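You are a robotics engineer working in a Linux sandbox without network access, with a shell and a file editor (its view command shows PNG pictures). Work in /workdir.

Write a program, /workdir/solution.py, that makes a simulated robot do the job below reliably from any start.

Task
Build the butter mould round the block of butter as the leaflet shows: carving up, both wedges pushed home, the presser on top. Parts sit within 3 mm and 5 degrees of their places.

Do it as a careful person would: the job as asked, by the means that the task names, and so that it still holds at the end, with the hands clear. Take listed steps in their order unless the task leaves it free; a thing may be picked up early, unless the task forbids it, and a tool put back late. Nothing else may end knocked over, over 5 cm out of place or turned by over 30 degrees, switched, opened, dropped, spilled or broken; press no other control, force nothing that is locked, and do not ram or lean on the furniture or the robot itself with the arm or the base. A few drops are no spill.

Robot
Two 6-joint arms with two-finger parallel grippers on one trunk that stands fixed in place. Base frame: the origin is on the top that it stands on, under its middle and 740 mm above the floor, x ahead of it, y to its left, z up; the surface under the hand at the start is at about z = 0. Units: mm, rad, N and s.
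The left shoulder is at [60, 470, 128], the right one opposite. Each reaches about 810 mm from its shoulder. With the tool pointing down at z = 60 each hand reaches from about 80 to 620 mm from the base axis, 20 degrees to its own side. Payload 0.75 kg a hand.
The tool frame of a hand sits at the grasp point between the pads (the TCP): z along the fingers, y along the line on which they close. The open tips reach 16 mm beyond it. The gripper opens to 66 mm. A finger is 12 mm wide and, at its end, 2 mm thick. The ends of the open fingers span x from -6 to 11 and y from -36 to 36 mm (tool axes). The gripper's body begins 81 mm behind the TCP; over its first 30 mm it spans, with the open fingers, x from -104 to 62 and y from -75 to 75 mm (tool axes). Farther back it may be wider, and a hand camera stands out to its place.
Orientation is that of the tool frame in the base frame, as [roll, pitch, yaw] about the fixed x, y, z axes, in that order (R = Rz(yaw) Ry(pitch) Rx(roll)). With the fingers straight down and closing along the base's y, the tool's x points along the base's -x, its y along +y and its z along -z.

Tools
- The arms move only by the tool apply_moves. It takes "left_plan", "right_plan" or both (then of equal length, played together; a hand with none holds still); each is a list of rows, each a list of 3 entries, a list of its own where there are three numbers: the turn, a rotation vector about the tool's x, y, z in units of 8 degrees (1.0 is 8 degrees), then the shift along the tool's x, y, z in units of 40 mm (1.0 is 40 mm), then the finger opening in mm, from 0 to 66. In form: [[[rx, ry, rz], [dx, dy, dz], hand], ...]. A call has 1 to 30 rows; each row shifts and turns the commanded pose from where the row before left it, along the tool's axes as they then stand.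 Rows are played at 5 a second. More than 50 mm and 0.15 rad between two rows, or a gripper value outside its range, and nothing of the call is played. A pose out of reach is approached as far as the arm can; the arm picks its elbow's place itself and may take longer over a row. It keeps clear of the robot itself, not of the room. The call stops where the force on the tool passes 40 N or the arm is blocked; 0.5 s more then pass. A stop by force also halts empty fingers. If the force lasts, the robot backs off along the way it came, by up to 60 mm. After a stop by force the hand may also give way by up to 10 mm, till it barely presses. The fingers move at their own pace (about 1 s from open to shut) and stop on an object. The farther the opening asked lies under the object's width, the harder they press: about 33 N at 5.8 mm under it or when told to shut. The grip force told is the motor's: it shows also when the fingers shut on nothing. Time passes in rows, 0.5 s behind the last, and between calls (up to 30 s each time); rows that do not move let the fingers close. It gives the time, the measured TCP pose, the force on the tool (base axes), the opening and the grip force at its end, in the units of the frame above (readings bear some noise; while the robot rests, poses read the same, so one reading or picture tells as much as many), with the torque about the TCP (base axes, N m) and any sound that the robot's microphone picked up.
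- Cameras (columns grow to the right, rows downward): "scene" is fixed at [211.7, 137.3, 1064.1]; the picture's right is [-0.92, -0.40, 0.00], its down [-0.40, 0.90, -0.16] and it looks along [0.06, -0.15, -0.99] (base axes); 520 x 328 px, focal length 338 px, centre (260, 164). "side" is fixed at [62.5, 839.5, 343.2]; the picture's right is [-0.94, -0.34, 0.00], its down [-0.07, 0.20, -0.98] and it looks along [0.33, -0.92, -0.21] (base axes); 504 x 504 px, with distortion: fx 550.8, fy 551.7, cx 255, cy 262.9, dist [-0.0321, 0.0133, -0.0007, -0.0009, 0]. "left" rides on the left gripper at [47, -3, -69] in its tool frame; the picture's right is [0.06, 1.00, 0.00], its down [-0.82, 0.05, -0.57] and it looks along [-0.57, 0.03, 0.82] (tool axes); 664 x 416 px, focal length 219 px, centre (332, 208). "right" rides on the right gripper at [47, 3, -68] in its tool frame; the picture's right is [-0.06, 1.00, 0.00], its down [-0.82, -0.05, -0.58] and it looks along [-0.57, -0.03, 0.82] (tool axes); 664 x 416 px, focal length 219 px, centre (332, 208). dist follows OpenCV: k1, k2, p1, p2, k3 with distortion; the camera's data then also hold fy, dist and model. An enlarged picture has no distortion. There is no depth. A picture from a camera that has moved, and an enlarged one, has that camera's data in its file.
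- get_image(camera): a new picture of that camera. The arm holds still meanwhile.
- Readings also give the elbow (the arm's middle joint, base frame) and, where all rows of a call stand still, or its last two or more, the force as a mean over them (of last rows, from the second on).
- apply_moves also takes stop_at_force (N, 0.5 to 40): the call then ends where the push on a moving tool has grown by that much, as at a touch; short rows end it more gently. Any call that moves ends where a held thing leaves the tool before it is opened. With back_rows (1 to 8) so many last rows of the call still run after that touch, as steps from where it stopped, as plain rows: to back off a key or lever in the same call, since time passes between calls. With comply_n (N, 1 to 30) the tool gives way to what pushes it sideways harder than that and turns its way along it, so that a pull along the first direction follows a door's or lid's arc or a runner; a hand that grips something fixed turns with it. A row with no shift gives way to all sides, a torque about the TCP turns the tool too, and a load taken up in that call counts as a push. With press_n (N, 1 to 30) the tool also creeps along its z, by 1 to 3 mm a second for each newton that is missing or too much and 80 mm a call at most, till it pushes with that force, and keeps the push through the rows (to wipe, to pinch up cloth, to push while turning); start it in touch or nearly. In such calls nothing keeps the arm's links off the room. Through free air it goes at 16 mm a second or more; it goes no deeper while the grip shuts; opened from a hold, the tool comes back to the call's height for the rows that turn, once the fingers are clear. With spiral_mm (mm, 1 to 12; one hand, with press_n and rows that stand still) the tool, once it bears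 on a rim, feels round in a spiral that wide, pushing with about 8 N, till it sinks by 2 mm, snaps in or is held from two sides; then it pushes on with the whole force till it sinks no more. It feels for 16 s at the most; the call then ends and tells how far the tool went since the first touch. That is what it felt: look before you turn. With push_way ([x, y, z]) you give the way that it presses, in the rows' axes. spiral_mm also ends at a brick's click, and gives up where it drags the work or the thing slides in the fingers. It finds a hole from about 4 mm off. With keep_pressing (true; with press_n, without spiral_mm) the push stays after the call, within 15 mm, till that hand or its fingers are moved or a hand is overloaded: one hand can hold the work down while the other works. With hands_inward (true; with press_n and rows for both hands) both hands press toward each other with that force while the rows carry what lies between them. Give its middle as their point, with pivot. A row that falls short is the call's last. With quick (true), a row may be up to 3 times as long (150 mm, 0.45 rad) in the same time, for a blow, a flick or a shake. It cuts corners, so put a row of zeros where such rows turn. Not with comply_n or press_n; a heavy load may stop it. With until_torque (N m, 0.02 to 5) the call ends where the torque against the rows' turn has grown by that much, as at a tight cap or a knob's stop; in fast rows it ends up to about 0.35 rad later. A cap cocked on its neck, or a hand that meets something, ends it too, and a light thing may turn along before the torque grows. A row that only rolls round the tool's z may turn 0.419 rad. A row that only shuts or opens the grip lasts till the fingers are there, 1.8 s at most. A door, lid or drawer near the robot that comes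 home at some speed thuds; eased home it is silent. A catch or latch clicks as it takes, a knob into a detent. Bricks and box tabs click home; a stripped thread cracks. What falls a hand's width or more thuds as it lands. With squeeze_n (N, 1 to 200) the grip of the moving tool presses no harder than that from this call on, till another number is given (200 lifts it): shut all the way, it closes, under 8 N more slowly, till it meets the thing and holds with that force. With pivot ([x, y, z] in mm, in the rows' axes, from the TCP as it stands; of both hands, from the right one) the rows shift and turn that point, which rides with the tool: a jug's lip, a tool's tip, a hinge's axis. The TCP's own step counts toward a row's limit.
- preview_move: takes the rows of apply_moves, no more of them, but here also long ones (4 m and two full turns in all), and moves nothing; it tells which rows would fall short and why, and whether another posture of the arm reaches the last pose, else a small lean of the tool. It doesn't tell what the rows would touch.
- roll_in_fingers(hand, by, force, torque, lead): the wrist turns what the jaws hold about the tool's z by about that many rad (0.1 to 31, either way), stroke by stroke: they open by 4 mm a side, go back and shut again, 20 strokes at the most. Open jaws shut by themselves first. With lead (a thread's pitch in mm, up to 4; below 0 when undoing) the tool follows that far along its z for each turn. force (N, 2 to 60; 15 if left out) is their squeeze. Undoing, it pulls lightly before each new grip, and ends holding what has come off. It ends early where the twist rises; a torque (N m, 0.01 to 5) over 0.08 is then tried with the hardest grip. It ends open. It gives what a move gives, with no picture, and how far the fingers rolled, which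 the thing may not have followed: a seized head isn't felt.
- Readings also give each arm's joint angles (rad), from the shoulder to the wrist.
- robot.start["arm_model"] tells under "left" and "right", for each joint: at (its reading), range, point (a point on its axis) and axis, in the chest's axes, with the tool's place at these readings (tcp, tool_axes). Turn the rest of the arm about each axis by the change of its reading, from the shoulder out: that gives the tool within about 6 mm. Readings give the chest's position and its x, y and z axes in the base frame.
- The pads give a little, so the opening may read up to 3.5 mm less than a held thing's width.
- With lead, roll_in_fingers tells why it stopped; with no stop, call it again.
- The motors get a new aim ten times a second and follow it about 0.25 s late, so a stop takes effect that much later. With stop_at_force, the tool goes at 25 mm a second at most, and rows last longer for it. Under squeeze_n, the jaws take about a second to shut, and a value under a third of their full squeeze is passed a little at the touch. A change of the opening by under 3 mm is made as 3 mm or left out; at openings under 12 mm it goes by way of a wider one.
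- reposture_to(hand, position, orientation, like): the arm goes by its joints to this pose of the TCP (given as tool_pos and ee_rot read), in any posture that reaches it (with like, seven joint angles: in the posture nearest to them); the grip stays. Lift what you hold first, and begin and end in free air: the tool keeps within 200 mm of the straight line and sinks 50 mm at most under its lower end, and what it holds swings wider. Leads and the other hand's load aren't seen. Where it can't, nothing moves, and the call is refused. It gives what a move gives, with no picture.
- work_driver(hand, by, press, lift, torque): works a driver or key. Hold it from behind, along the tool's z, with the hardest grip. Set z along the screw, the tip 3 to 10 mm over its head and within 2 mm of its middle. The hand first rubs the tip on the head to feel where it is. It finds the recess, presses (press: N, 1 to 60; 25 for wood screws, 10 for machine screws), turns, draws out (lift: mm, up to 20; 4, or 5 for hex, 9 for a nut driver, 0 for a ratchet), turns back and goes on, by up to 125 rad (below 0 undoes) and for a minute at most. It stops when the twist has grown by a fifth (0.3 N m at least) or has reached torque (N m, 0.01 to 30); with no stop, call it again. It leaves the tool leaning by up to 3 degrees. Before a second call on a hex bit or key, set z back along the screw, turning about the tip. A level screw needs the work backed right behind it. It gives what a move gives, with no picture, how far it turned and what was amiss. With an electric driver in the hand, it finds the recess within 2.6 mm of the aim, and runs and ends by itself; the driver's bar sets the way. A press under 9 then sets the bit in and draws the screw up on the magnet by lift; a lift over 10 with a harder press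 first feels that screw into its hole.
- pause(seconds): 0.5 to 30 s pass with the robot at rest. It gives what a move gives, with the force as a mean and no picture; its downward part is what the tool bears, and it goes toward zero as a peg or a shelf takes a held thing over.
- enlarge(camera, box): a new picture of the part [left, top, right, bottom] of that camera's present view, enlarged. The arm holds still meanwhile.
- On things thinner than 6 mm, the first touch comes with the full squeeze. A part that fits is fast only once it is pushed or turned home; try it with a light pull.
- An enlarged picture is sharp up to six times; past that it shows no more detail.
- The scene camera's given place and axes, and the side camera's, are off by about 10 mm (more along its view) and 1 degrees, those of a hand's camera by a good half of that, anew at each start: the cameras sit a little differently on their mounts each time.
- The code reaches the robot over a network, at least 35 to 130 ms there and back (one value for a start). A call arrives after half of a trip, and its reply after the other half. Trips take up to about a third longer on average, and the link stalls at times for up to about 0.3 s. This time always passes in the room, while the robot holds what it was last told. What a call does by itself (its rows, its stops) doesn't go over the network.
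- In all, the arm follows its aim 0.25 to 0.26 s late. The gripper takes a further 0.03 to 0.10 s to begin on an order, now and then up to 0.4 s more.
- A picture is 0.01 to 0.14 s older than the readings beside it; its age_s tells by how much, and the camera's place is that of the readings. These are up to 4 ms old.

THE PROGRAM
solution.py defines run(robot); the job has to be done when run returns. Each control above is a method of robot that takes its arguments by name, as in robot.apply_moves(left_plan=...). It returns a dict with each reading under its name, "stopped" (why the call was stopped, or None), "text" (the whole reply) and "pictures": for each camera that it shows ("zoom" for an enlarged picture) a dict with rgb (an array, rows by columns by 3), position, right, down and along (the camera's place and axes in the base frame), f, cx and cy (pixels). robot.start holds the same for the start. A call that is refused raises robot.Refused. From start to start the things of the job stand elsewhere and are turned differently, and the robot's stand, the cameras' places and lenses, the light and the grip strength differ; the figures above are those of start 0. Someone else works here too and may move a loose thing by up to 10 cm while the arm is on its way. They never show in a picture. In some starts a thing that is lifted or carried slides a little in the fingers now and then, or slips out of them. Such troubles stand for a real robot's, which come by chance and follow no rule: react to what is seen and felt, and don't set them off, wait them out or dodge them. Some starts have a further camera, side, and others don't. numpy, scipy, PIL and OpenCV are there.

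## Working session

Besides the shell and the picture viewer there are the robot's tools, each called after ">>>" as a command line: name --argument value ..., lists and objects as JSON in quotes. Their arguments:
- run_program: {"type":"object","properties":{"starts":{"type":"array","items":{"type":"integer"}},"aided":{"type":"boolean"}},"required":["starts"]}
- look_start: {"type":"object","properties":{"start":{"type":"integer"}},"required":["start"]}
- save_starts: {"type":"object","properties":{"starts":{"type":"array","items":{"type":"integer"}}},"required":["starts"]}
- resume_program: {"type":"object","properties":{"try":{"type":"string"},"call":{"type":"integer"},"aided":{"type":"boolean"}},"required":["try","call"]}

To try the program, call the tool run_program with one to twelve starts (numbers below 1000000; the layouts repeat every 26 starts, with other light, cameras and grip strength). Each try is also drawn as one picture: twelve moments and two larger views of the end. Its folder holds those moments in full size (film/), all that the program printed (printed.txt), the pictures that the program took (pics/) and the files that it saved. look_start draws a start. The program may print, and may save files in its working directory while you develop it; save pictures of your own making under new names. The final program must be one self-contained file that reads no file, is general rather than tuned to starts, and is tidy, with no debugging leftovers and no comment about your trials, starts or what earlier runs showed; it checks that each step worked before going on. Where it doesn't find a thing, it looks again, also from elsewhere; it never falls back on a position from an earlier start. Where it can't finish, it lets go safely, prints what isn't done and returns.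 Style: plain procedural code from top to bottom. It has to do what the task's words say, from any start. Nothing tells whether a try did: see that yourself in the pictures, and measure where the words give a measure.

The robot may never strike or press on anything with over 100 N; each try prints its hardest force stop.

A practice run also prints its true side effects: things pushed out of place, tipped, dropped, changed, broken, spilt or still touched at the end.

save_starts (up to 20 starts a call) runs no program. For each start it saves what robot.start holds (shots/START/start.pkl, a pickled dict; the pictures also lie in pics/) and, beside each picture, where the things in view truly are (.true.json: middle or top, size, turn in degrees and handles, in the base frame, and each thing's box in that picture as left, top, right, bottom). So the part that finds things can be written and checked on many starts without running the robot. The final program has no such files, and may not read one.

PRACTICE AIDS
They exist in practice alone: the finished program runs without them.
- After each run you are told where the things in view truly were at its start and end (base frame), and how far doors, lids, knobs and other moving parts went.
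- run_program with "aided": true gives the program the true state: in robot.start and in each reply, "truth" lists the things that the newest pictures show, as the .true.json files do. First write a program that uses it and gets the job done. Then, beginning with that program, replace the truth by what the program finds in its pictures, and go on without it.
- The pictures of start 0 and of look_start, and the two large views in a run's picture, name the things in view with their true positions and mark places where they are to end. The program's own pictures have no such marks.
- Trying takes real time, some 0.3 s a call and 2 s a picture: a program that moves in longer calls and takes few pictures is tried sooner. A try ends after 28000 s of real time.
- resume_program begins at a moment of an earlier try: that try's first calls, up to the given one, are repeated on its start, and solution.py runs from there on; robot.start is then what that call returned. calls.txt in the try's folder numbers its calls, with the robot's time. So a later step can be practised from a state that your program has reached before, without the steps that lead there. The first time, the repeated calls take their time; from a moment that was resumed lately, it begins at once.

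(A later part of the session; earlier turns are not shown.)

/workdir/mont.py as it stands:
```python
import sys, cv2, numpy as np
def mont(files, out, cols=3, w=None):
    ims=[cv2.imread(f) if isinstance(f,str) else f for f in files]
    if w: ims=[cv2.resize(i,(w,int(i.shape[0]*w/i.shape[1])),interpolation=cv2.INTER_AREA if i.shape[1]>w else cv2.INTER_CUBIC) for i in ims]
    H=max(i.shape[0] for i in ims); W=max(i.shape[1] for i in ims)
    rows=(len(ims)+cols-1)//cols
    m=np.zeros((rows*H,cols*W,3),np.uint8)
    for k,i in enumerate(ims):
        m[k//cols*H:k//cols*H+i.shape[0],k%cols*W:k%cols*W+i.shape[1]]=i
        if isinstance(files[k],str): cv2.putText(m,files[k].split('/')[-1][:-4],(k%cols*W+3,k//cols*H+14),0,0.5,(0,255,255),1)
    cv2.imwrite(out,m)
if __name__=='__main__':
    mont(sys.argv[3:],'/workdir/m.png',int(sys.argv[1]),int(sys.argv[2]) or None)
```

```bash
cd /workdir; ls; wc -l src/*; ls runs/056_start320 | head -50
```

```text
__pycache__
b0.jpg
b2.jpg
b3.jpg
b4.jpg
b5.jpg
bak
build.sh
dev
m.png
m1.png
mkall.sh
mont.py
pics
res.sh
route000.pkl
runs
shots
solution.py
src
start0
   120 src/10_base.py
   189 src/20_shapes.py
   208 src/30_vision.py
   350 src/40_motion.py
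   225 src/50_look.py
   374 src/60_survey.py
   286 src/70_plan.py
   407 src/80_work.py
  2159 total
calls.txt
d000.jpg
d001.jpg
d002.jpg
d003.jpg
d004.jpg
d005.jpg
d006.jpg
d007.jpg
d008.jpg
d009.jpg
d010.jpg
d011.jpg
d012.jpg
d013.jpg
d014.jpg
d015.jpg
d016.jpg
d017.jpg
d018.jpg
d019.jpg
d020.jpg
d021.jpg
d022.jpg
d023.jpg
d024.jpg
d025.jpg
d026.jpg
d027.jpg
d028.jpg
d029.jpg
d030.jpg
d031.jpg
d032.jpg
d033.jpg
d034.jpg
d035.jpg
d036.jpg
d037.jpg
d038.jpg
d039.jpg
d040.jpg
d041.jpg
d042.jpg
d043.jpg
d044.jpg
d045.jpg
d046.jpg
d047.jpg
d048.jpg
```

```bash
cd /workdir; grep -n "tie bar" runs/056_start320/log.txt | head -120
```

```text
130:PLAN c493 tie bar 1 right 0.4 at[-0.  0.  8.] z[ 0.  0. -1.] x[-1.  0.  0.] 4s
142:PLAN c534 tie bar 2 left 0.4 at[-0.  0.  8.] z[ 0. -0. -1.] x[1. 0. 0.] 5s
178:Trouble: the tie bar does not go into its place
181:PLAN c642 tie bar 2 left 0.0 at[-1.  1. 11.] z[-0.   0.1 -1. ] x[ 1. -0. -0.] 0s
222:Trouble: the tie bar does not go into its place
224:PLAN c767 tie bar 2 left 0.1 at[-2.  0. 10.] z[-0.   0.1 -1. ] x[ 1.  0. -0.] 0s
259:Trouble: the tie bar does not go into its place
261:PLAN c882 tie bar 2 left 0.4 at[ 0. -0.  8.] z[-0.  0. -1.] x[-1.  0.  0.] 3s
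299:Trouble: the tie bar does not go into its place
301:PLAN c990 tie bar 2 left 0.3 at[-1. -0.  9.] z[-0. -0. -1.] x[-1. -0.  0.] 0s
340:Trouble: the tie bar does not go into its place
342:PLAN c1104 tie bar 2 left 0.4 at[-1. -1.  7.] z[ 0.  -0.1 -1. ] x[-1. -0. -0.] 0s
377:Trouble: the tie bar does not go into its place
379:PLAN c1222 tie bar 2 left 0.4 at[ 0. -0.  8.] z[-0. -0. -1.] x[ 1. -0.  0.] 3s
423:Trouble: the tie bar does not go into its place
425:PLAN c1358 tie bar 2 left 0.8 at[-0.  0.  6.] z[ 0.1  0.  -1. ] x[1.  0.  0.1] 0s
462:Trouble: the tie bar does not go into its place
464:PLAN c1460 tie bar 2 left 0.6 at[0. 1. 5.] z[-0.   0.1 -1. ] x[ 1.  0. -0.] 0s
511:Trouble: the tie bar does not go into its place
513:LOSTAT tie bar 2 [143.6 98.6 -0.6|-0.8 -2.9 -41.2] from [141.5 102.0 -2.3|-0.4 -0.1 139.1]
514:LOCATE c1643 tie bar 2 0.90 3 [145.7  98.9   9. ] yaw -42 tilt 177 z 1..17 4s
515:LOCATE c1666 tie bar 2 0.58 4 [145.7  99.    8.2] yaw -42 tilt 89 z 0..16 4s
516:PLAN c1666 tie bar 2 left 4.0 at[-12.   0.   8.] z[ 0. -0. -1.] x[1. 0. 0.] FROM at[20.  0.  8.] z[-0.3 -1.  -0. ] x[ 1.  -0.3  0. ] [200.0 0.0 170.0|30.2 51.9 140.0] 4s
520:Not done: tie bar, presser
```

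```bash
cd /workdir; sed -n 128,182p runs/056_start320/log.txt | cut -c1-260
```

```text
  look073 c493  0.55 v0.90,0.82 / 0.55 v0.89,0.82 / 0.56 v0.90,0.82 / 0.55 v0.89,0.82 / 0.56 v0.90,0.82 / 0.55 v0.89,0.82 / 0.67 v0.92,0.83 / 0.70 v0.92,0.83 go 1.7-4
      misfit 1.7 0.9 [-1.5 -0.9 -0.7|-0.3 0.5 0.2]
PLAN c493 tie bar 1 right 0.4 at[-0.  0.  8.] z[ 0.  0. -1.] x[-1.  0.  0.] 4s
  look074 c499  0.65 v0.65 / 0.66 v0.66 / 0.66 v0.66 r[-0.2 -0.5 0.6|0.0 -0.2 -0.1] go
  look075 c501  0.88 v0.88 go 1.2+0
  look076 c504  0.88 v0.88 go 1.9+2 1.4-1
  SHORT 512 left  row 7 (row 7: the arm can't take that pose from this posture; short by 13.0 mm and 0.052 rad)
  look077 c516  0.82 v0.89,0.89 r[0.2 -0.2 -0.4|-0.3 0.1 -0.1] l[-0.0 0.2 0.6|-0.3 0.1 0.1] g[0.1 -0.0 0.4|-0.0 -0.1 0.0] go 1.3-0 3.1-2
  look078 c521  0.83 v0.87,0.90 go 1.2-0 1.3-3 0.9-0
      misfit 1.1 0.4 [-1.0 0.2 -0.4|-0.0 0.0 -0.1]
  look079 c528  0.82 v0.90,0.88 go 1.9+3 0.4+3 1.1+2 1.0+1 0.7+3
      misfit 1.3 0.6 [-0.3 1.0 -0.6|-0.3 -0.0 -0.3]
  look080 c534  0.75 v0.89,0.91 go 1.3+1 2.0+2
      misfit 1.0 1.0 [0.2 0.8 -0.4|-0.6 0.6 -0.2]
PLAN c534 tie bar 2 left 0.4 at[-0.  0.  8.] z[ 0. -0. -1.] x[1. 0. 0.] 5s
  look081 c538  0.64 v0.64 / 0.64 v0.64 / 0.64 v0.64 l[-0.8 -0.5 -0.5|0.0 -0.3 -0.0] go
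  look082 c542  0.00 v0.00 / 0.00 v0.00 / 0.00 v0.00 / 0.88 v0.88 go 2.1+1 2.1-1 1.1-1
  look083 c546  0.08 v0.08 / 0.68 v0.68 / 0.68 v0.68 / 0.68 v0.68 go 1.9-1 1.7-0 1.1-0
  look084 c558  0.63 v0.87,0.88 / 0.62 v0.86,0.88 / 0.63 v0.87,0.88 / 0.63 v0.87,0.88 / 0.39 v0.81,0.86 / 0.47 v0.82,0.87 l[0.6 0.6 -0.9|-0.0 -0.1 0.1] r[-1.1 -1.2 -0.9|0.1 -0.1 0.1] g[-0.1 -0.4 0.3|-1.4 -0.6 -0.1] go 3.2+1 0.3+1 2.5-0
  look085 c562  0.45 v0.84,0.83 / 0.44 v0.84,0.83 / 0.42 v0.83,0.85 / 0.43 v0.84,0.85 / 0.33 v0.82,0.83 / 0.44 v0.84,0.84 / 0.27 v0.80,0.83 / 0.35 v0.86,0.81 go 2.8+0 0.6-0
      misfit 0.9 0.4 [-0.8 0.0 -0.2|-0.1 0.3 0.2]
    WIGGLE [ 1.1  0.4 15.6] at 3
  look086 c569  0.44 v0.82,0.84 / 0.44 v0.82,0.84 / 0.44 v0.82,0.84 / 0.44 v0.82,0.84 / 0.39 v0.79,0.85 / 0.45 v0.81,0.84 / 0.38 v0.79,0.85 / 0.38 v0.78,0.85 go 1.9+4 1.5+4 2.4+11 1.2+10
      misfit 1.4 20.7 [-0.3 -1.1 20.6|0.1 0.1 0.3]
      misfit 2.9 22.2 [0.6 -2.6 22.2|-0.2 -0.1 0.2]
  look087 c575  0.45 v0.83,0.85 / 0.45 v0.83,0.85 / 0.47 v0.84,0.85 / 0.46 v0.83,0.84 / 0.33 v0.79,0.84 / 0.33 v0.78,0.85 / 0.37 v0.82,0.84 / 0.45 v0.83,0.84 go 1.7-1 3.2-2 1.7-1 0.6-1
      misfit 0.3 1.3 [0.0 -0.2 -0.9|-0.3 -0.4 0.2]
    WIGGLE [ 1.  -0.5 14.8] at 3
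  look088 c582  0.44 v0.80,0.84 / 0.50 v0.81,0.85 / 0.44 v0.80,0.84 / 0.44 v0.80,0.84 / 0.38 v0.82,0.81 / 0.39 v0.79,0.82 / 0.33 v0.82,0.81 / 0.45 v0.83,0.82 go 2.3+4 1.1+4 1.9+11 2.3+11
      misfit 3.0 20.2 [-1.7 -1.7 19.8|0.5 0.4 0.8]
      misfit 2.8 25.0 [0.2 -2.2 24.9|0.2 0.1 0.7]
  look089 c588  0.50 v0.83,0.86 / 0.49 v0.83,0.86 / 0.49 v0.83,0.86 / 0.49 v0.83,0.85 / 0.32 v0.79,0.84 / 0.42 v0.81,0.85 / 0.33 v0.79,0.84 / 0.37 v0.82,0.83 go 1.9+2 3.7-1 1.5+0 0.8+0
      misfit 1.2 1.1 [-0.9 0.3 0.7|-0.1 -0.5 -0.5]
  look090 c592  0.53 v0.82,0.86 / 0.53 v0.82,0.86 / 0.53 v0.82,0.86 / 0.53 v0.82,0.86 / 0.45 v0.83,0.69 / 0.51 v0.82,0.71 / 0.42 v0.81,0.84 / 0.47 v0.81,0.86 go 1.5-0 0.4-0
      misfit 0.7 0.5 [0.6 0.2 -0.5|0.1 0.0 0.1]
    WIGGLE [-0.7 -1.  14.1] at 4
  look091 c600  0.48 v0.81,0.87 / 0.47 v0.81,0.86 / 0.48 v0.81,0.87 / 0.48 v0.81,0.87 / 0.25 v0.78,0.83 / 0.42 v0.80,0.87 / 0.32 v0.78,0.85 / 0.40 v0.80,0.86 go 1.7+4 2.1+3 2.0+3 1.8+10 3.5+10
      misfit 3.1 20.0 [-2.6 -1.6 19.7|0.2 0.2 -0.0]
      misfit 5.2 22.3 [-2.7 -4.2 21.8|-0.6 0.5 -0.2]
  look092 c605  0.51 v0.82,0.85 / 0.50 v0.82,0.85 / 0.50 v0.82,0.85 / 0.50 v0.81,0.85 / 0.39 v0.80,0.84 / 0.41 v0.80,0.84 / 0.38 v0.81,0.82 / 0.49 v0.81,0.85 go 2.8-1 4.4+0 0.5+1
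      misfit 0.6 0.3 [-0.5 -0.1 -0.0|-0.6 -0.2 0.1]
    WIGGLE [ 0.2  0.  14.3] at 4
  look093 c613  0.47 v0.84,0.86 / 0.47 v0.84,0.86 / 0.46 v0.84,0.86 / 0.47 v0.84,0.86 / 0.17 v0.78,0.81 / 0.33 v0.82,0.82 / 0.16 v0.78,0.81 / 0.32 v0.82,0.82 go 1.9+3 1.8+4 1.2+4 1.3+9 2.8+11
      misfit 2.7 19.9 [-1.3 -2.1 19.6|-0.0 0.3 -0.3]
      misfit 5.2 22.0 [-0.1 -4.7 21.8|-0.6 0.1 -0.6]
  look094 c618  0.57 v0.84,0.87 / 0.57 v0.84,0.87 / 0.57 v0.84,0.87 / 0.57 v0.84,0.87 / 0.30 v0.77,0.84 / 0.44 v0.82,0.83 / 0.30 v0.77,0.84 / 0.37 v0.79,0.84 go 3.0-1 3.6-0 0.7-0
      misfit 0.9 0.5 [-0.8 0.1 -0.3|-0.2 -0.1 -0.1]
    WIGGLE [-0.2  0.3 13.9] at 4
  look095 c626  0.52 v0.86,0.87 / 0.52 v0.86,0.88 / 0.52 v0.86,0.87 / 0.51 v0.86,0.88 / 0.40 v0.82,0.86 / 0.37 v0.82,0.86 / 0.38 v0.82,0.86 / 0.52 v0.86,0.88 go 1.7+3 1.7+3 1.1+3 1.8+9 1.5+10
      misfit 1.4 19.6 [-0.9 -1.0 19.4|-0.1 0.2 0.1]
Trouble: the tie bar does not go into its place
  look096 c629  0.56 v0.56 / 0.58 v0.58 / 0.59 v0.59 / 0.59 v0.59 go 2.4-1
SEARCH scene camera 1 missing [] ('slab', '[267.8 449.2 -0.0|-0.0 -0.0 -118.3]')
PLAN c642 tie bar 2 left 0.0 at[-1.  1. 11.] z[-0.   0.1 -1. ] x[ 1. -0. -0.] 0s
  look097 c647  0.53 v0.84,0.92 / 0.53 v0.83,0.92 / 0.53 v0.83,0.92 / 0.56 v0.83,0.92 / 0.36 v0.84,0.87 / 0.44 v0.86,0.87 l[0.5 0.7 -0.7|0.1 -0.0 0.1] r[-0.8 -0.9 -0.6|-0.1 0.2 0.2] g[-0.8 0.9 0.1|-4.1 2.3 0.0] go
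```

```bash
cd /workdir; python3 mont.py 2 900 runs/056_start320/d081.jpg runs/056_start320/d082.jpg runs/056_start320/d083.jpg runs/056_start320/d084.jpg
```

```text
(no output)
```

View /workdir/m.png

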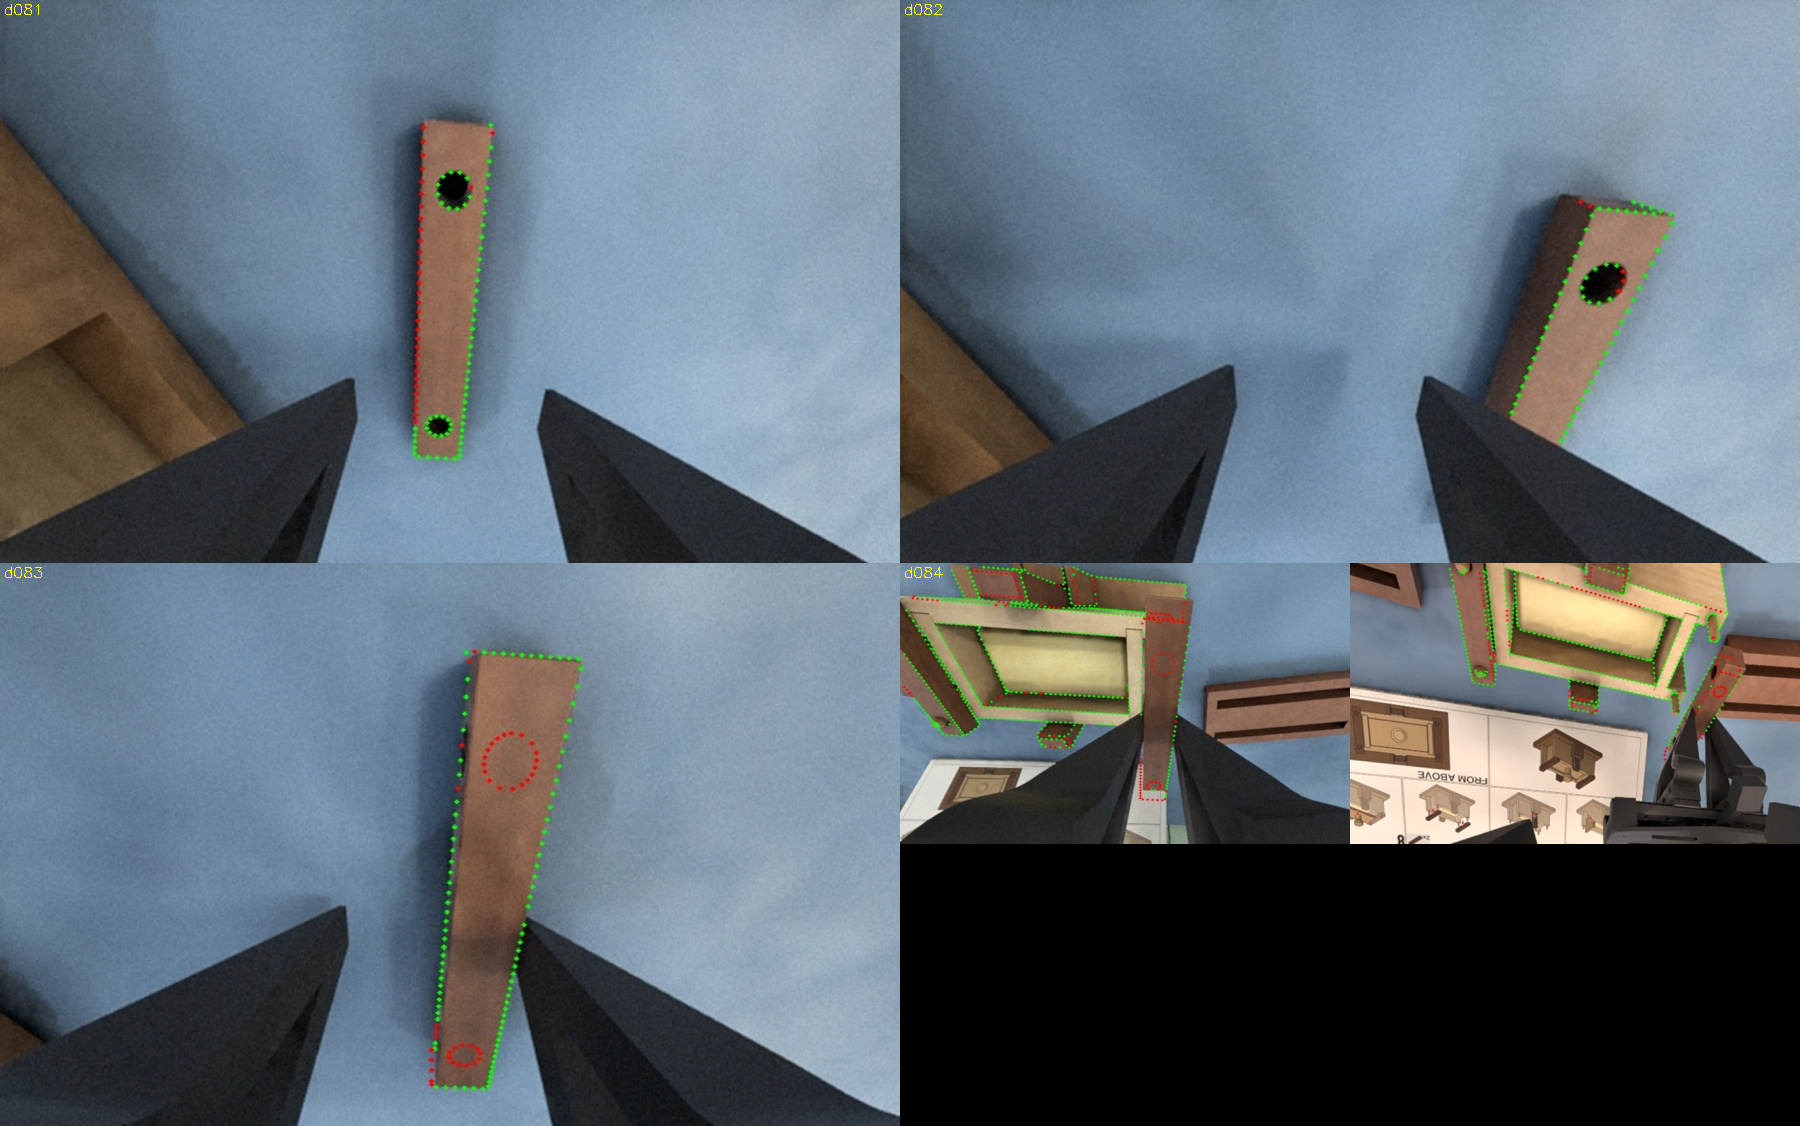

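```bash
cd /workdir; cat src/80_work.py
```

```text
# ---------------------------------------------------------------- the work

def travel_to(hand, tool):
    q = reach(hand, tool)
    if q is None:
        raise Trouble(f'the {hand} hand cannot reach that far')
    travel(hand, q)


def settle(hand):
    drive(hand, [ARM[hand]['aim']] * 2)


def let_go(hand, room=4):
    """Open the jaws a little and draw the hand back."""
    ARM[hand]['load'] = None
    set_fingers(hand, opening_for(ARM[hand]['grasp'], room), squeeze_n=200)
    settle(hand)
    push_to(hand, backed(world(hand), 30), 6)


def close_in(hand, part, grasp):
    """Bring the open jaws round a part, looking as they come."""
    points = thing_points(part, world(part))[None]
    under = [name for name in ('bed', 'long rack', 'short rack', 'wedge rack')
             if part in FALLEN and base_of(part) == part and distance_to(thing_boxes([name]), points)[0] < 20]
    for doubt, distance in ((25, 22), (4, 7), (4, 0)):
        if not look([hand], part, doubt, *under[:1]):
            raise Trouble(f'the {kind(part)} is not where it was')
        goal = backed(world(part) @ grasp['pose'], distance)
        go_to(hand, goal)
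        if apart(world(hand), goal)[0] > 4.5:
            raise Trouble(f'the {hand} hand cannot get to the {kind(part)}')


def take_hold(hand, part, grasp):
    """Bring the hand to a part and shut the jaws on it. If that fails, the hand draws back."""
    arm, opening = ARM[hand], opening_for(grasp, grasp.get('room', 11))
    set_fingers(hand, opening)
    travel_to(hand, backed(world(part) @ grasp['pose'], 55))
    arm['grasp'], outside = grasp, world(hand)
    try:
        close_in(hand, part, grasp)
        set_fingers(hand, 0, squeeze_n=PARTS[kind(part)]['squeeze'])
        settle(hand)
        if not holds(hand):
            raise Trouble(f'the {hand} hand did not get hold of the {kind(part)}')
    except Trouble:
        TRIED.append((hand, part, grasp['pose']))
        set_fingers(hand, opening, squeeze_n=200)
        push_to(hand, backed(world(hand), max((inv(outside) @ world(hand))[2, 3], 0)))
        if base_of(part) not in HANDS and (part in FALLEN or sum(part in each[:2] for each in TRIED) > 1):
            lose(part)
        raise
    miss = to_steps(inv(PAD) @ inv(world(hand)) @ world(part) @ grasp['pose'] @ PAD)
    hold_at(hand, part, world(hand) @ PAD @ from_steps(miss * (1, 0, 1, 0.5, 1, 0)) @ inv(grasp['pose'] @ PAD))
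    arm.update(load=part, mishaps=0)


def pick_up(hand, part, grasp):
    park(OTHER[hand])
    NODES[part]['origin'] = world(part)
    take_hold(hand, part, grasp)
    push_to(hand, shift(z=grasp['lift']) @ aimed(hand), 5)
    if grasp['rough']:
        settle(hand)
        see_hang(hand)


def hand_over(taker, part, grasp, meeting):
    giver = OTHER[taker]
    park(taker)
    travel_to(giver, meeting @ inv(in_hand(giver)))
    if ARM[giver]['grasp']['rough']:
        see_hang(giver)
    take_hold(taker, part, grasp)
    let_go(giver)
    park(giver)


def misfit(part, place):
    """How far the corners of a part's foot are from a place on the bed: sideways and upward, at most."""
    foot = foot_of(part)
    error = carry(inv(world('bed')) @ world(part), foot) - carry(place, foot)
    return norm(error[:, :2], axis=1).max(), abs(error[:, 2]).max()


def over_seat(seat, height):
    """The place so high over a seat. Above the boards it follows the way that they lean."""
    boards = [name for name in SEATED if kind(name) == 'side board']
    sway = np.zeros(3)
    if len(boards) == 2 and seat[2, 3] + height > 90:
        sway = np.mean([((NODES[name]['pose'] - NODES[name]['home']) @ (0, 0, 85, 1))[:3] for name in boards], 0)
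    return shift(*sway[:2]) @ seat @ shift(z=height)


def tool_for(hand, place):
    return world('bed') @ place @ inv(in_hand(hand))


def watch(hands, part, doubt=0):
    if not look(hands, part, doubt, 'bed'):
        raise Trouble(f'the {kind(part)} and the mould do not look as expected')


def line_up(hand, hands, part, seat, height):
    slack = PARTS[kind(part)]['slack']
    for _ in range(5):
        go_to(hand, tool_for(hand, over_seat(seat, height)), 6, 0.8 * slack)
        watch(hands, part)
        sideways, upward = misfit(part, over_seat(seat, height))
        if sideways < slack and upward < 2.5:
            return


def lower(hand, goal, lag=5):
    """Let the load down to a goal in short stages, keeping it in line. Returns False where it lags by so many mm."""
    for stage in between(aimed(hand), goal, 8, 1):
        for _ in range(3):
            stopped = push_to(hand, stage, 3)
            points, miss = miss_of(hand, stage)
            if stopped or miss[:, 2].mean() > lag:
                return False
            if norm(miss[:, :2], axis=1).max() < 1.6 or not allow_for(hand, points, miss * (1, 1, 0)):
                break
    return True


def wiggle(hand, goal, size):
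    """Feel round the line to a goal with a light push, so that a part that rests on a rim finds its way in."""
    grasp, path = inv(in_hand(hand)), []
    centre = shift(z=world(hand)[2, 3] - goal[2, 3] - 4) @ goal @ in_hand(hand)
    for angle in np.linspace(0, 4 * np.pi, 20):
        radius = size * np.sin(angle / 4) ** 0.5
        path.append(reach(hand, centre @ shift(radius * np.cos(angle), radius * np.sin(angle))
                          @ rot_z(0.006 * radius * np.sin(1.5 * angle)) @ grasp))
    drive(hand, [q for q in path if q is not None])


def work_down(hand, part, goal):
    """Lower a part to a goal. Where it rests on a rim or sticks, wiggle it for as long as that gets it further."""
    heights = []
    while not lower(hand, goal, 5 if len(heights) < 2 else 9):
        if heights and world(hand)[2, 3] > heights[-1] - 3:
            return False
        heights.append(world(hand)[2, 3])
        wiggle(hand, goal, 2 if kind(part) == 'side board' else 3.5)
    return True


def lift_out(hand):
    """Draw a hand's load straight up out of the mould, as far as the arm reaches."""
    part = ARM[hand]['load']
    place, how = inv(world('bed')) @ world(part), PARTS[kind(part)]
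    rise = how['seats'][0][2, 3] + how['hover'] - place[2, 3]
    if norm(place[:2, 3]) < 130 and rise > 0:
        path = (reach(hand, tool) for tool in between(world(hand), shift(z=rise) @ world(hand), 5, 1))
        drive(hand, list(itertools.takewhile(lambda q: q is not None, path)))


def sits(part, seat, slack=2.5):
    """Whether a part is down on its seat. The mould guides all parts but the butter, which may be off by the slack."""
    rise = carry(inv(world('bed') @ seat) @ world(part), foot_of(part))[:, 2]
    sideways, upward = {'butter': (slack, 2.3), 'wedge': (9, 3.3)}.get(kind(part), (5, 2.3))
    return misfit(part, seat)[0] < sideways and -5 < rise.min() and rise.max() < upward


def push_home(hand, hands, wedge):
    """Push a wedge down firmly: the arm gives like a spring, with about a newton for each millimetre."""
    push_to(hand, shift(z=-16) @ aimed(hand), 2.5)
    settle(hand)
    push_to(hand, world(hand), 3)
    watch(hands, wedge)


def butter_towards(seat):
    """How far the butter has strayed from the middle of the bed towards a side board's seat."""
    return (inv(world('bed')) @ world('butter'))[1, 3] * np.sign(seat[1, 3])


def nudge_butter(hand, hands, board, seat):
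    """Where the butter has strayed towards a side board, lean that board against it till it is back in the middle."""
    upright = aimed(hand)
    for lean in (0.035, 0.05, 0.065, 0.08):
        if butter_towards(seat) > 1.3:
            push_to(hand, tool_for(hand, seat @ shift(z=3) @ rot_x(lean) @ shift(z=-5)), 2)
            watch(hands, board)
    push_to(hand, upright, 2)


def leave_in(hand, hands, part, seat):
    """Finish a part that is down on its seat, ease off the push, let go and see that it stays."""
    if kind(part) == 'wedge':
        push_home(hand, hands, part)
    if kind(part) == 'side board':
        nudge_butter(hand, hands, part, seat)
    if aimed(hand)[2, 3] < world(hand)[2, 3] - 1.5:
        push_to(hand, shift(z=-1) @ world(hand), 3)
    attach(part, 'bed')
    NODES[part]['home'] = seat
    let_go(hand)
    watch(hands, part)
    if not sits(part, seat):
        raise Trouble(f'the {kind(part)} does not sit right')
    SEATED[part] = seat


def post_lookout(hand, part, seat):
    """Send the other hand to where it sees a held part and its seat, and look. Returns the hands that watch."""
    lookout, hands = plan_lookout(hand, part, seat, in_hand(hand)), [hand]
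    if lookout is not None:
        set_fingers(OTHER[hand], 66)
        travel(OTHER[hand], lookout)
        hands.append(OTHER[hand])
    watch(hands, part, 25)
    return hands


def set_in(hand, part, seat):
    """Carry the part to the mould and lower it into its seat while the other hand watches."""
    how = PARTS[kind(part)]
    travel_to(hand, tool_for(hand, over_seat(seat, how['hover'])))
    hands = post_lookout(hand, part, seat)
    jaws = carry(tool_for(hand, seat), jaw_points(ARM[hand]['gap']))
    if distance_to(thing_boxes(things('bed')), jaws[None])[0] < -0.5:
        raise Trouble(f'the {kind(part)} is so held that the fingers would not fit into the mould')
    for again in range(5):
        for upper, under in zip(how['entry'], [*how['entry'][1:], -how['press']]):
            if again and under > misfit(part, seat)[1] + 2:
                continue
            line_up(hand, hands, part, seat, upper)
            if not work_down(hand, part, tool_for(hand, over_seat(seat, under))):
                break
        watch(hands, part)
        if sits(part, seat, 1.2 + 0.25 * again):
            leave_in(hand, hands, part, seat)
            return
        push_to(hand, shift(z=3) @ world(hand), 3)
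    raise Trouble(f'the {kind(part)} does not go into its place')


def best_taking(part):
    """The free hand and the grasp with which a part is taken most easily."""
    choices = [(hand, grasp) for hand in HANDS if not ARM[hand]['load'] for grasp in takings(hand, part)]
    return min(choices, key=lambda choice: choice[1]['cost'], default=(None, None))


def centre_butter():
    """If one side board has pushed the butter aside, take hold of the other one to push it back."""
    board = max(('side board 1', 'side board 2'), key=lambda name: butter_towards(SEATED[name]))
    if butter_towards(SEATED[board]) > 2:
        hand, grasp = best_taking(board)
        if hand:
            seat = SEATED.pop(board)
            park(OTHER[hand])
            take_hold(hand, board, grasp)
            leave_in(hand, post_lookout(hand, board, seat), board, seat)


def put_down(hand):
    """Set a hand's load down on a free spot of the table, as upright as it will go, so that it topples that way."""
    lift_out(hand)
    part, grasp, boxes = ARM[hand]['load'], ARM[hand]['grasp'], surroundings(hand)
    axes = world(part)[:3, :3]
    up = axes[:, 2] * (np.sign(axes[2, 2]) if part == 'butter' else 1)
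    righting, best = Rotation.align_vectors([(0, 0, 1)], [up])[0].as_rotvec(), (-1.5, None)
    for share in (0,) if by_pin(hand) else (1, 0.8, 0.6, 0):
        tilt = from_steps(np.r_[0, 0, 0, share * righting]) @ frame(axes)
        lowest = thing_points(part, tilt)[:, 2].min()
        for x, y, turn in itertools.product(range(140, 540, 50), range(-400, 401, 50), np.radians(range(0, 360, 45))):
            pose = shift(x, y, -lowest) @ rot_z(turn) @ tilt
            cost = -min(distance_to(boxes, thing_points(part, pose)[None])[0], 70) / 10
            if cost < best[0]:
                tool, opening = pose @ inv(in_hand(hand)), opening_for(grasp, 11)
                if carry(tool, jaw_points(opening))[:, 2].min() > 1:
                    cost += strain(hand, [tool, backed(tool, 30), shift(z=50) @ tool], opening, boxes)
                    best = min(best, (cost, tool), key=lambda pair: pair[0])
        if best[1] is not None:
            travel_to(hand, shift(z=50) @ best[1])
            break
    lower(hand, shift(z=-3 - corners_of([part])[:, 2].min()) @ world(hand))
    attach(part, None)
    FALLEN.add(part)
    let_go(hand, 11)
    if share < 1:
        lose(part)


def take_aside(part):
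    """Take a part from where it is and set it down on a free spot."""
    if base_of(part) not in HANDS:
        hand, grasp = best_taking(part)
        if not hand:
            lose(part)
            raise Trouble(f'neither hand can take the {kind(part)}')
        pick_up(hand, part, grasp)
    put_down(base_of(part))


def clear_mould():
    """Take the side boards off the mould again, so that the butter can be set anew."""
    for board in sorted(('side board 1', 'side board 2'), key=lambda name: -middle_of(name)[2]):
        if base_of(board) in HANDS or base_of(board) != 'long rack' and apart(world(board), world('bed'))[0] < 110:
            SEATED.pop(board, None)
            take_aside(board)


def bring(sort):
    """Bring one more part of this kind to its seat, or at least into a better position for that."""
    if sort == 'butter':
        clear_mould()
    parts = [name for name in NODES if kind(name) == sort and name not in SEATED]
    first = [name for name in parts if base_of(name) in HANDS + ('bed',)] or FALLEN.intersection(parts) or parts
    stuck = any(arm['load'] and arm['mishaps'] > 2 for arm in ARM.values())
    plan = not stuck and plan_carry(first, free_seats(sort))
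    if not plan:
        take_aside(min(first))
        return
    hand, part = plan['hand'], plan['part']
    if base_of(part) not in HANDS:
        grasp = plan.get('giving', plan['grasp'])
        pick_up(OTHER[hand] if 'giving' in plan else hand, part, grasp)
        if grasp['rough']:
            return
    if 'giving' in plan:
        hand_over(hand, part, plan['grasp'], plan['meeting'])
    if plan['seat'] is not None:
        set_in(hand, part, plan['seat'])
    if sort == 'side board' and not free_seats(sort):
        centre_butter()


def butter_has_shifted():
    """Have the free hands look whether the butter still sits where it was set."""
    hands = []
    for hand in HANDS:
        postures = [] if ARM[hand]['load'] else list(lookouts(hand, middle_of('butter'), surroundings(hand)))
        if postures:
            travel(hand, min(postures, key=lambda q: norm(q - PARKED)))
            hands.append(hand)
    return (hands and look(hands, 'bed', 25)
            and not (look(hands, 'butter', 0) and misfit('butter', SEATED['butter'])[0] < 3))


def check_load(hand):
    """See how a hand's load sits. Butter that has swung between the jaws would soon fall, so it is set down."""
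    ARM[hand]['mishaps'] += 1
    if ARM[hand]['grasp']['rough'] or not look([hand], ARM[hand]['load'], 0):
        see_hang(hand)
        if ARM[hand]['load'] == 'butter':
            put_down(hand)


def recover(sort):
    """After trouble: draw the hands back, and look at the table again."""
    for hand in HANDS:
        if ARM[hand]['load']:
            lift_out(hand)
            check_load(hand)
        elif ARM[hand]['opening'] == 0:
            set_fingers(hand, opening_for(ARM[hand]['grasp'], 7), squeeze_n=200)
            push_to(hand, shift(z=40) @ aimed(hand))
    if 'slab' not in NODES:
        put('slab', None, NOWHERE)
    survey(['bed'] + [base_of(name) for name in NODES if kind(name) == sort])
    if sort == 'side board' and butter_has_shifted():
        del SEATED['butter']


def steps_left():
    return [sort for sort in PARTS if free_seats(sort)]


def works(action, *arguments):
    """Do something and tell whether it worked."""
    try:
        action(*arguments)
    except (Trouble, ValueError, LINK['robot'].Refused) as trouble:
        print('Trouble:', trouble)
        return False
    return True


def build(fine):
    """Go through the leaflet's steps; a step that goes wrong is looked at and begun again."""
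    rounds = []
    while steps_left() and rounds.count(steps_left()[0]) < 14:
        rounds.append(steps_left()[0])
        fine = (fine and not LOST or works(recover, steps_left()[0])) and works(bring, steps_left()[0])


def run(robot):
    wake(robot)
    for name, contents in STOCK.items():
        put(name, None, NOWHERE)
        for part, pose in contents.items():
            put(part, name, pose)
    for hand in HANDS:
        works(find_mount, hand)
    build(works(survey, [name for name in STOCK if name != 'leaflet'], True))
    for hand in HANDS:
        if ARM[hand]['load']:
            works(put_down, hand)
        works(park, hand)
    print('Not done: ' + ', '.join(steps_left()) if steps_left() else 'Done: the mould is built.')
```

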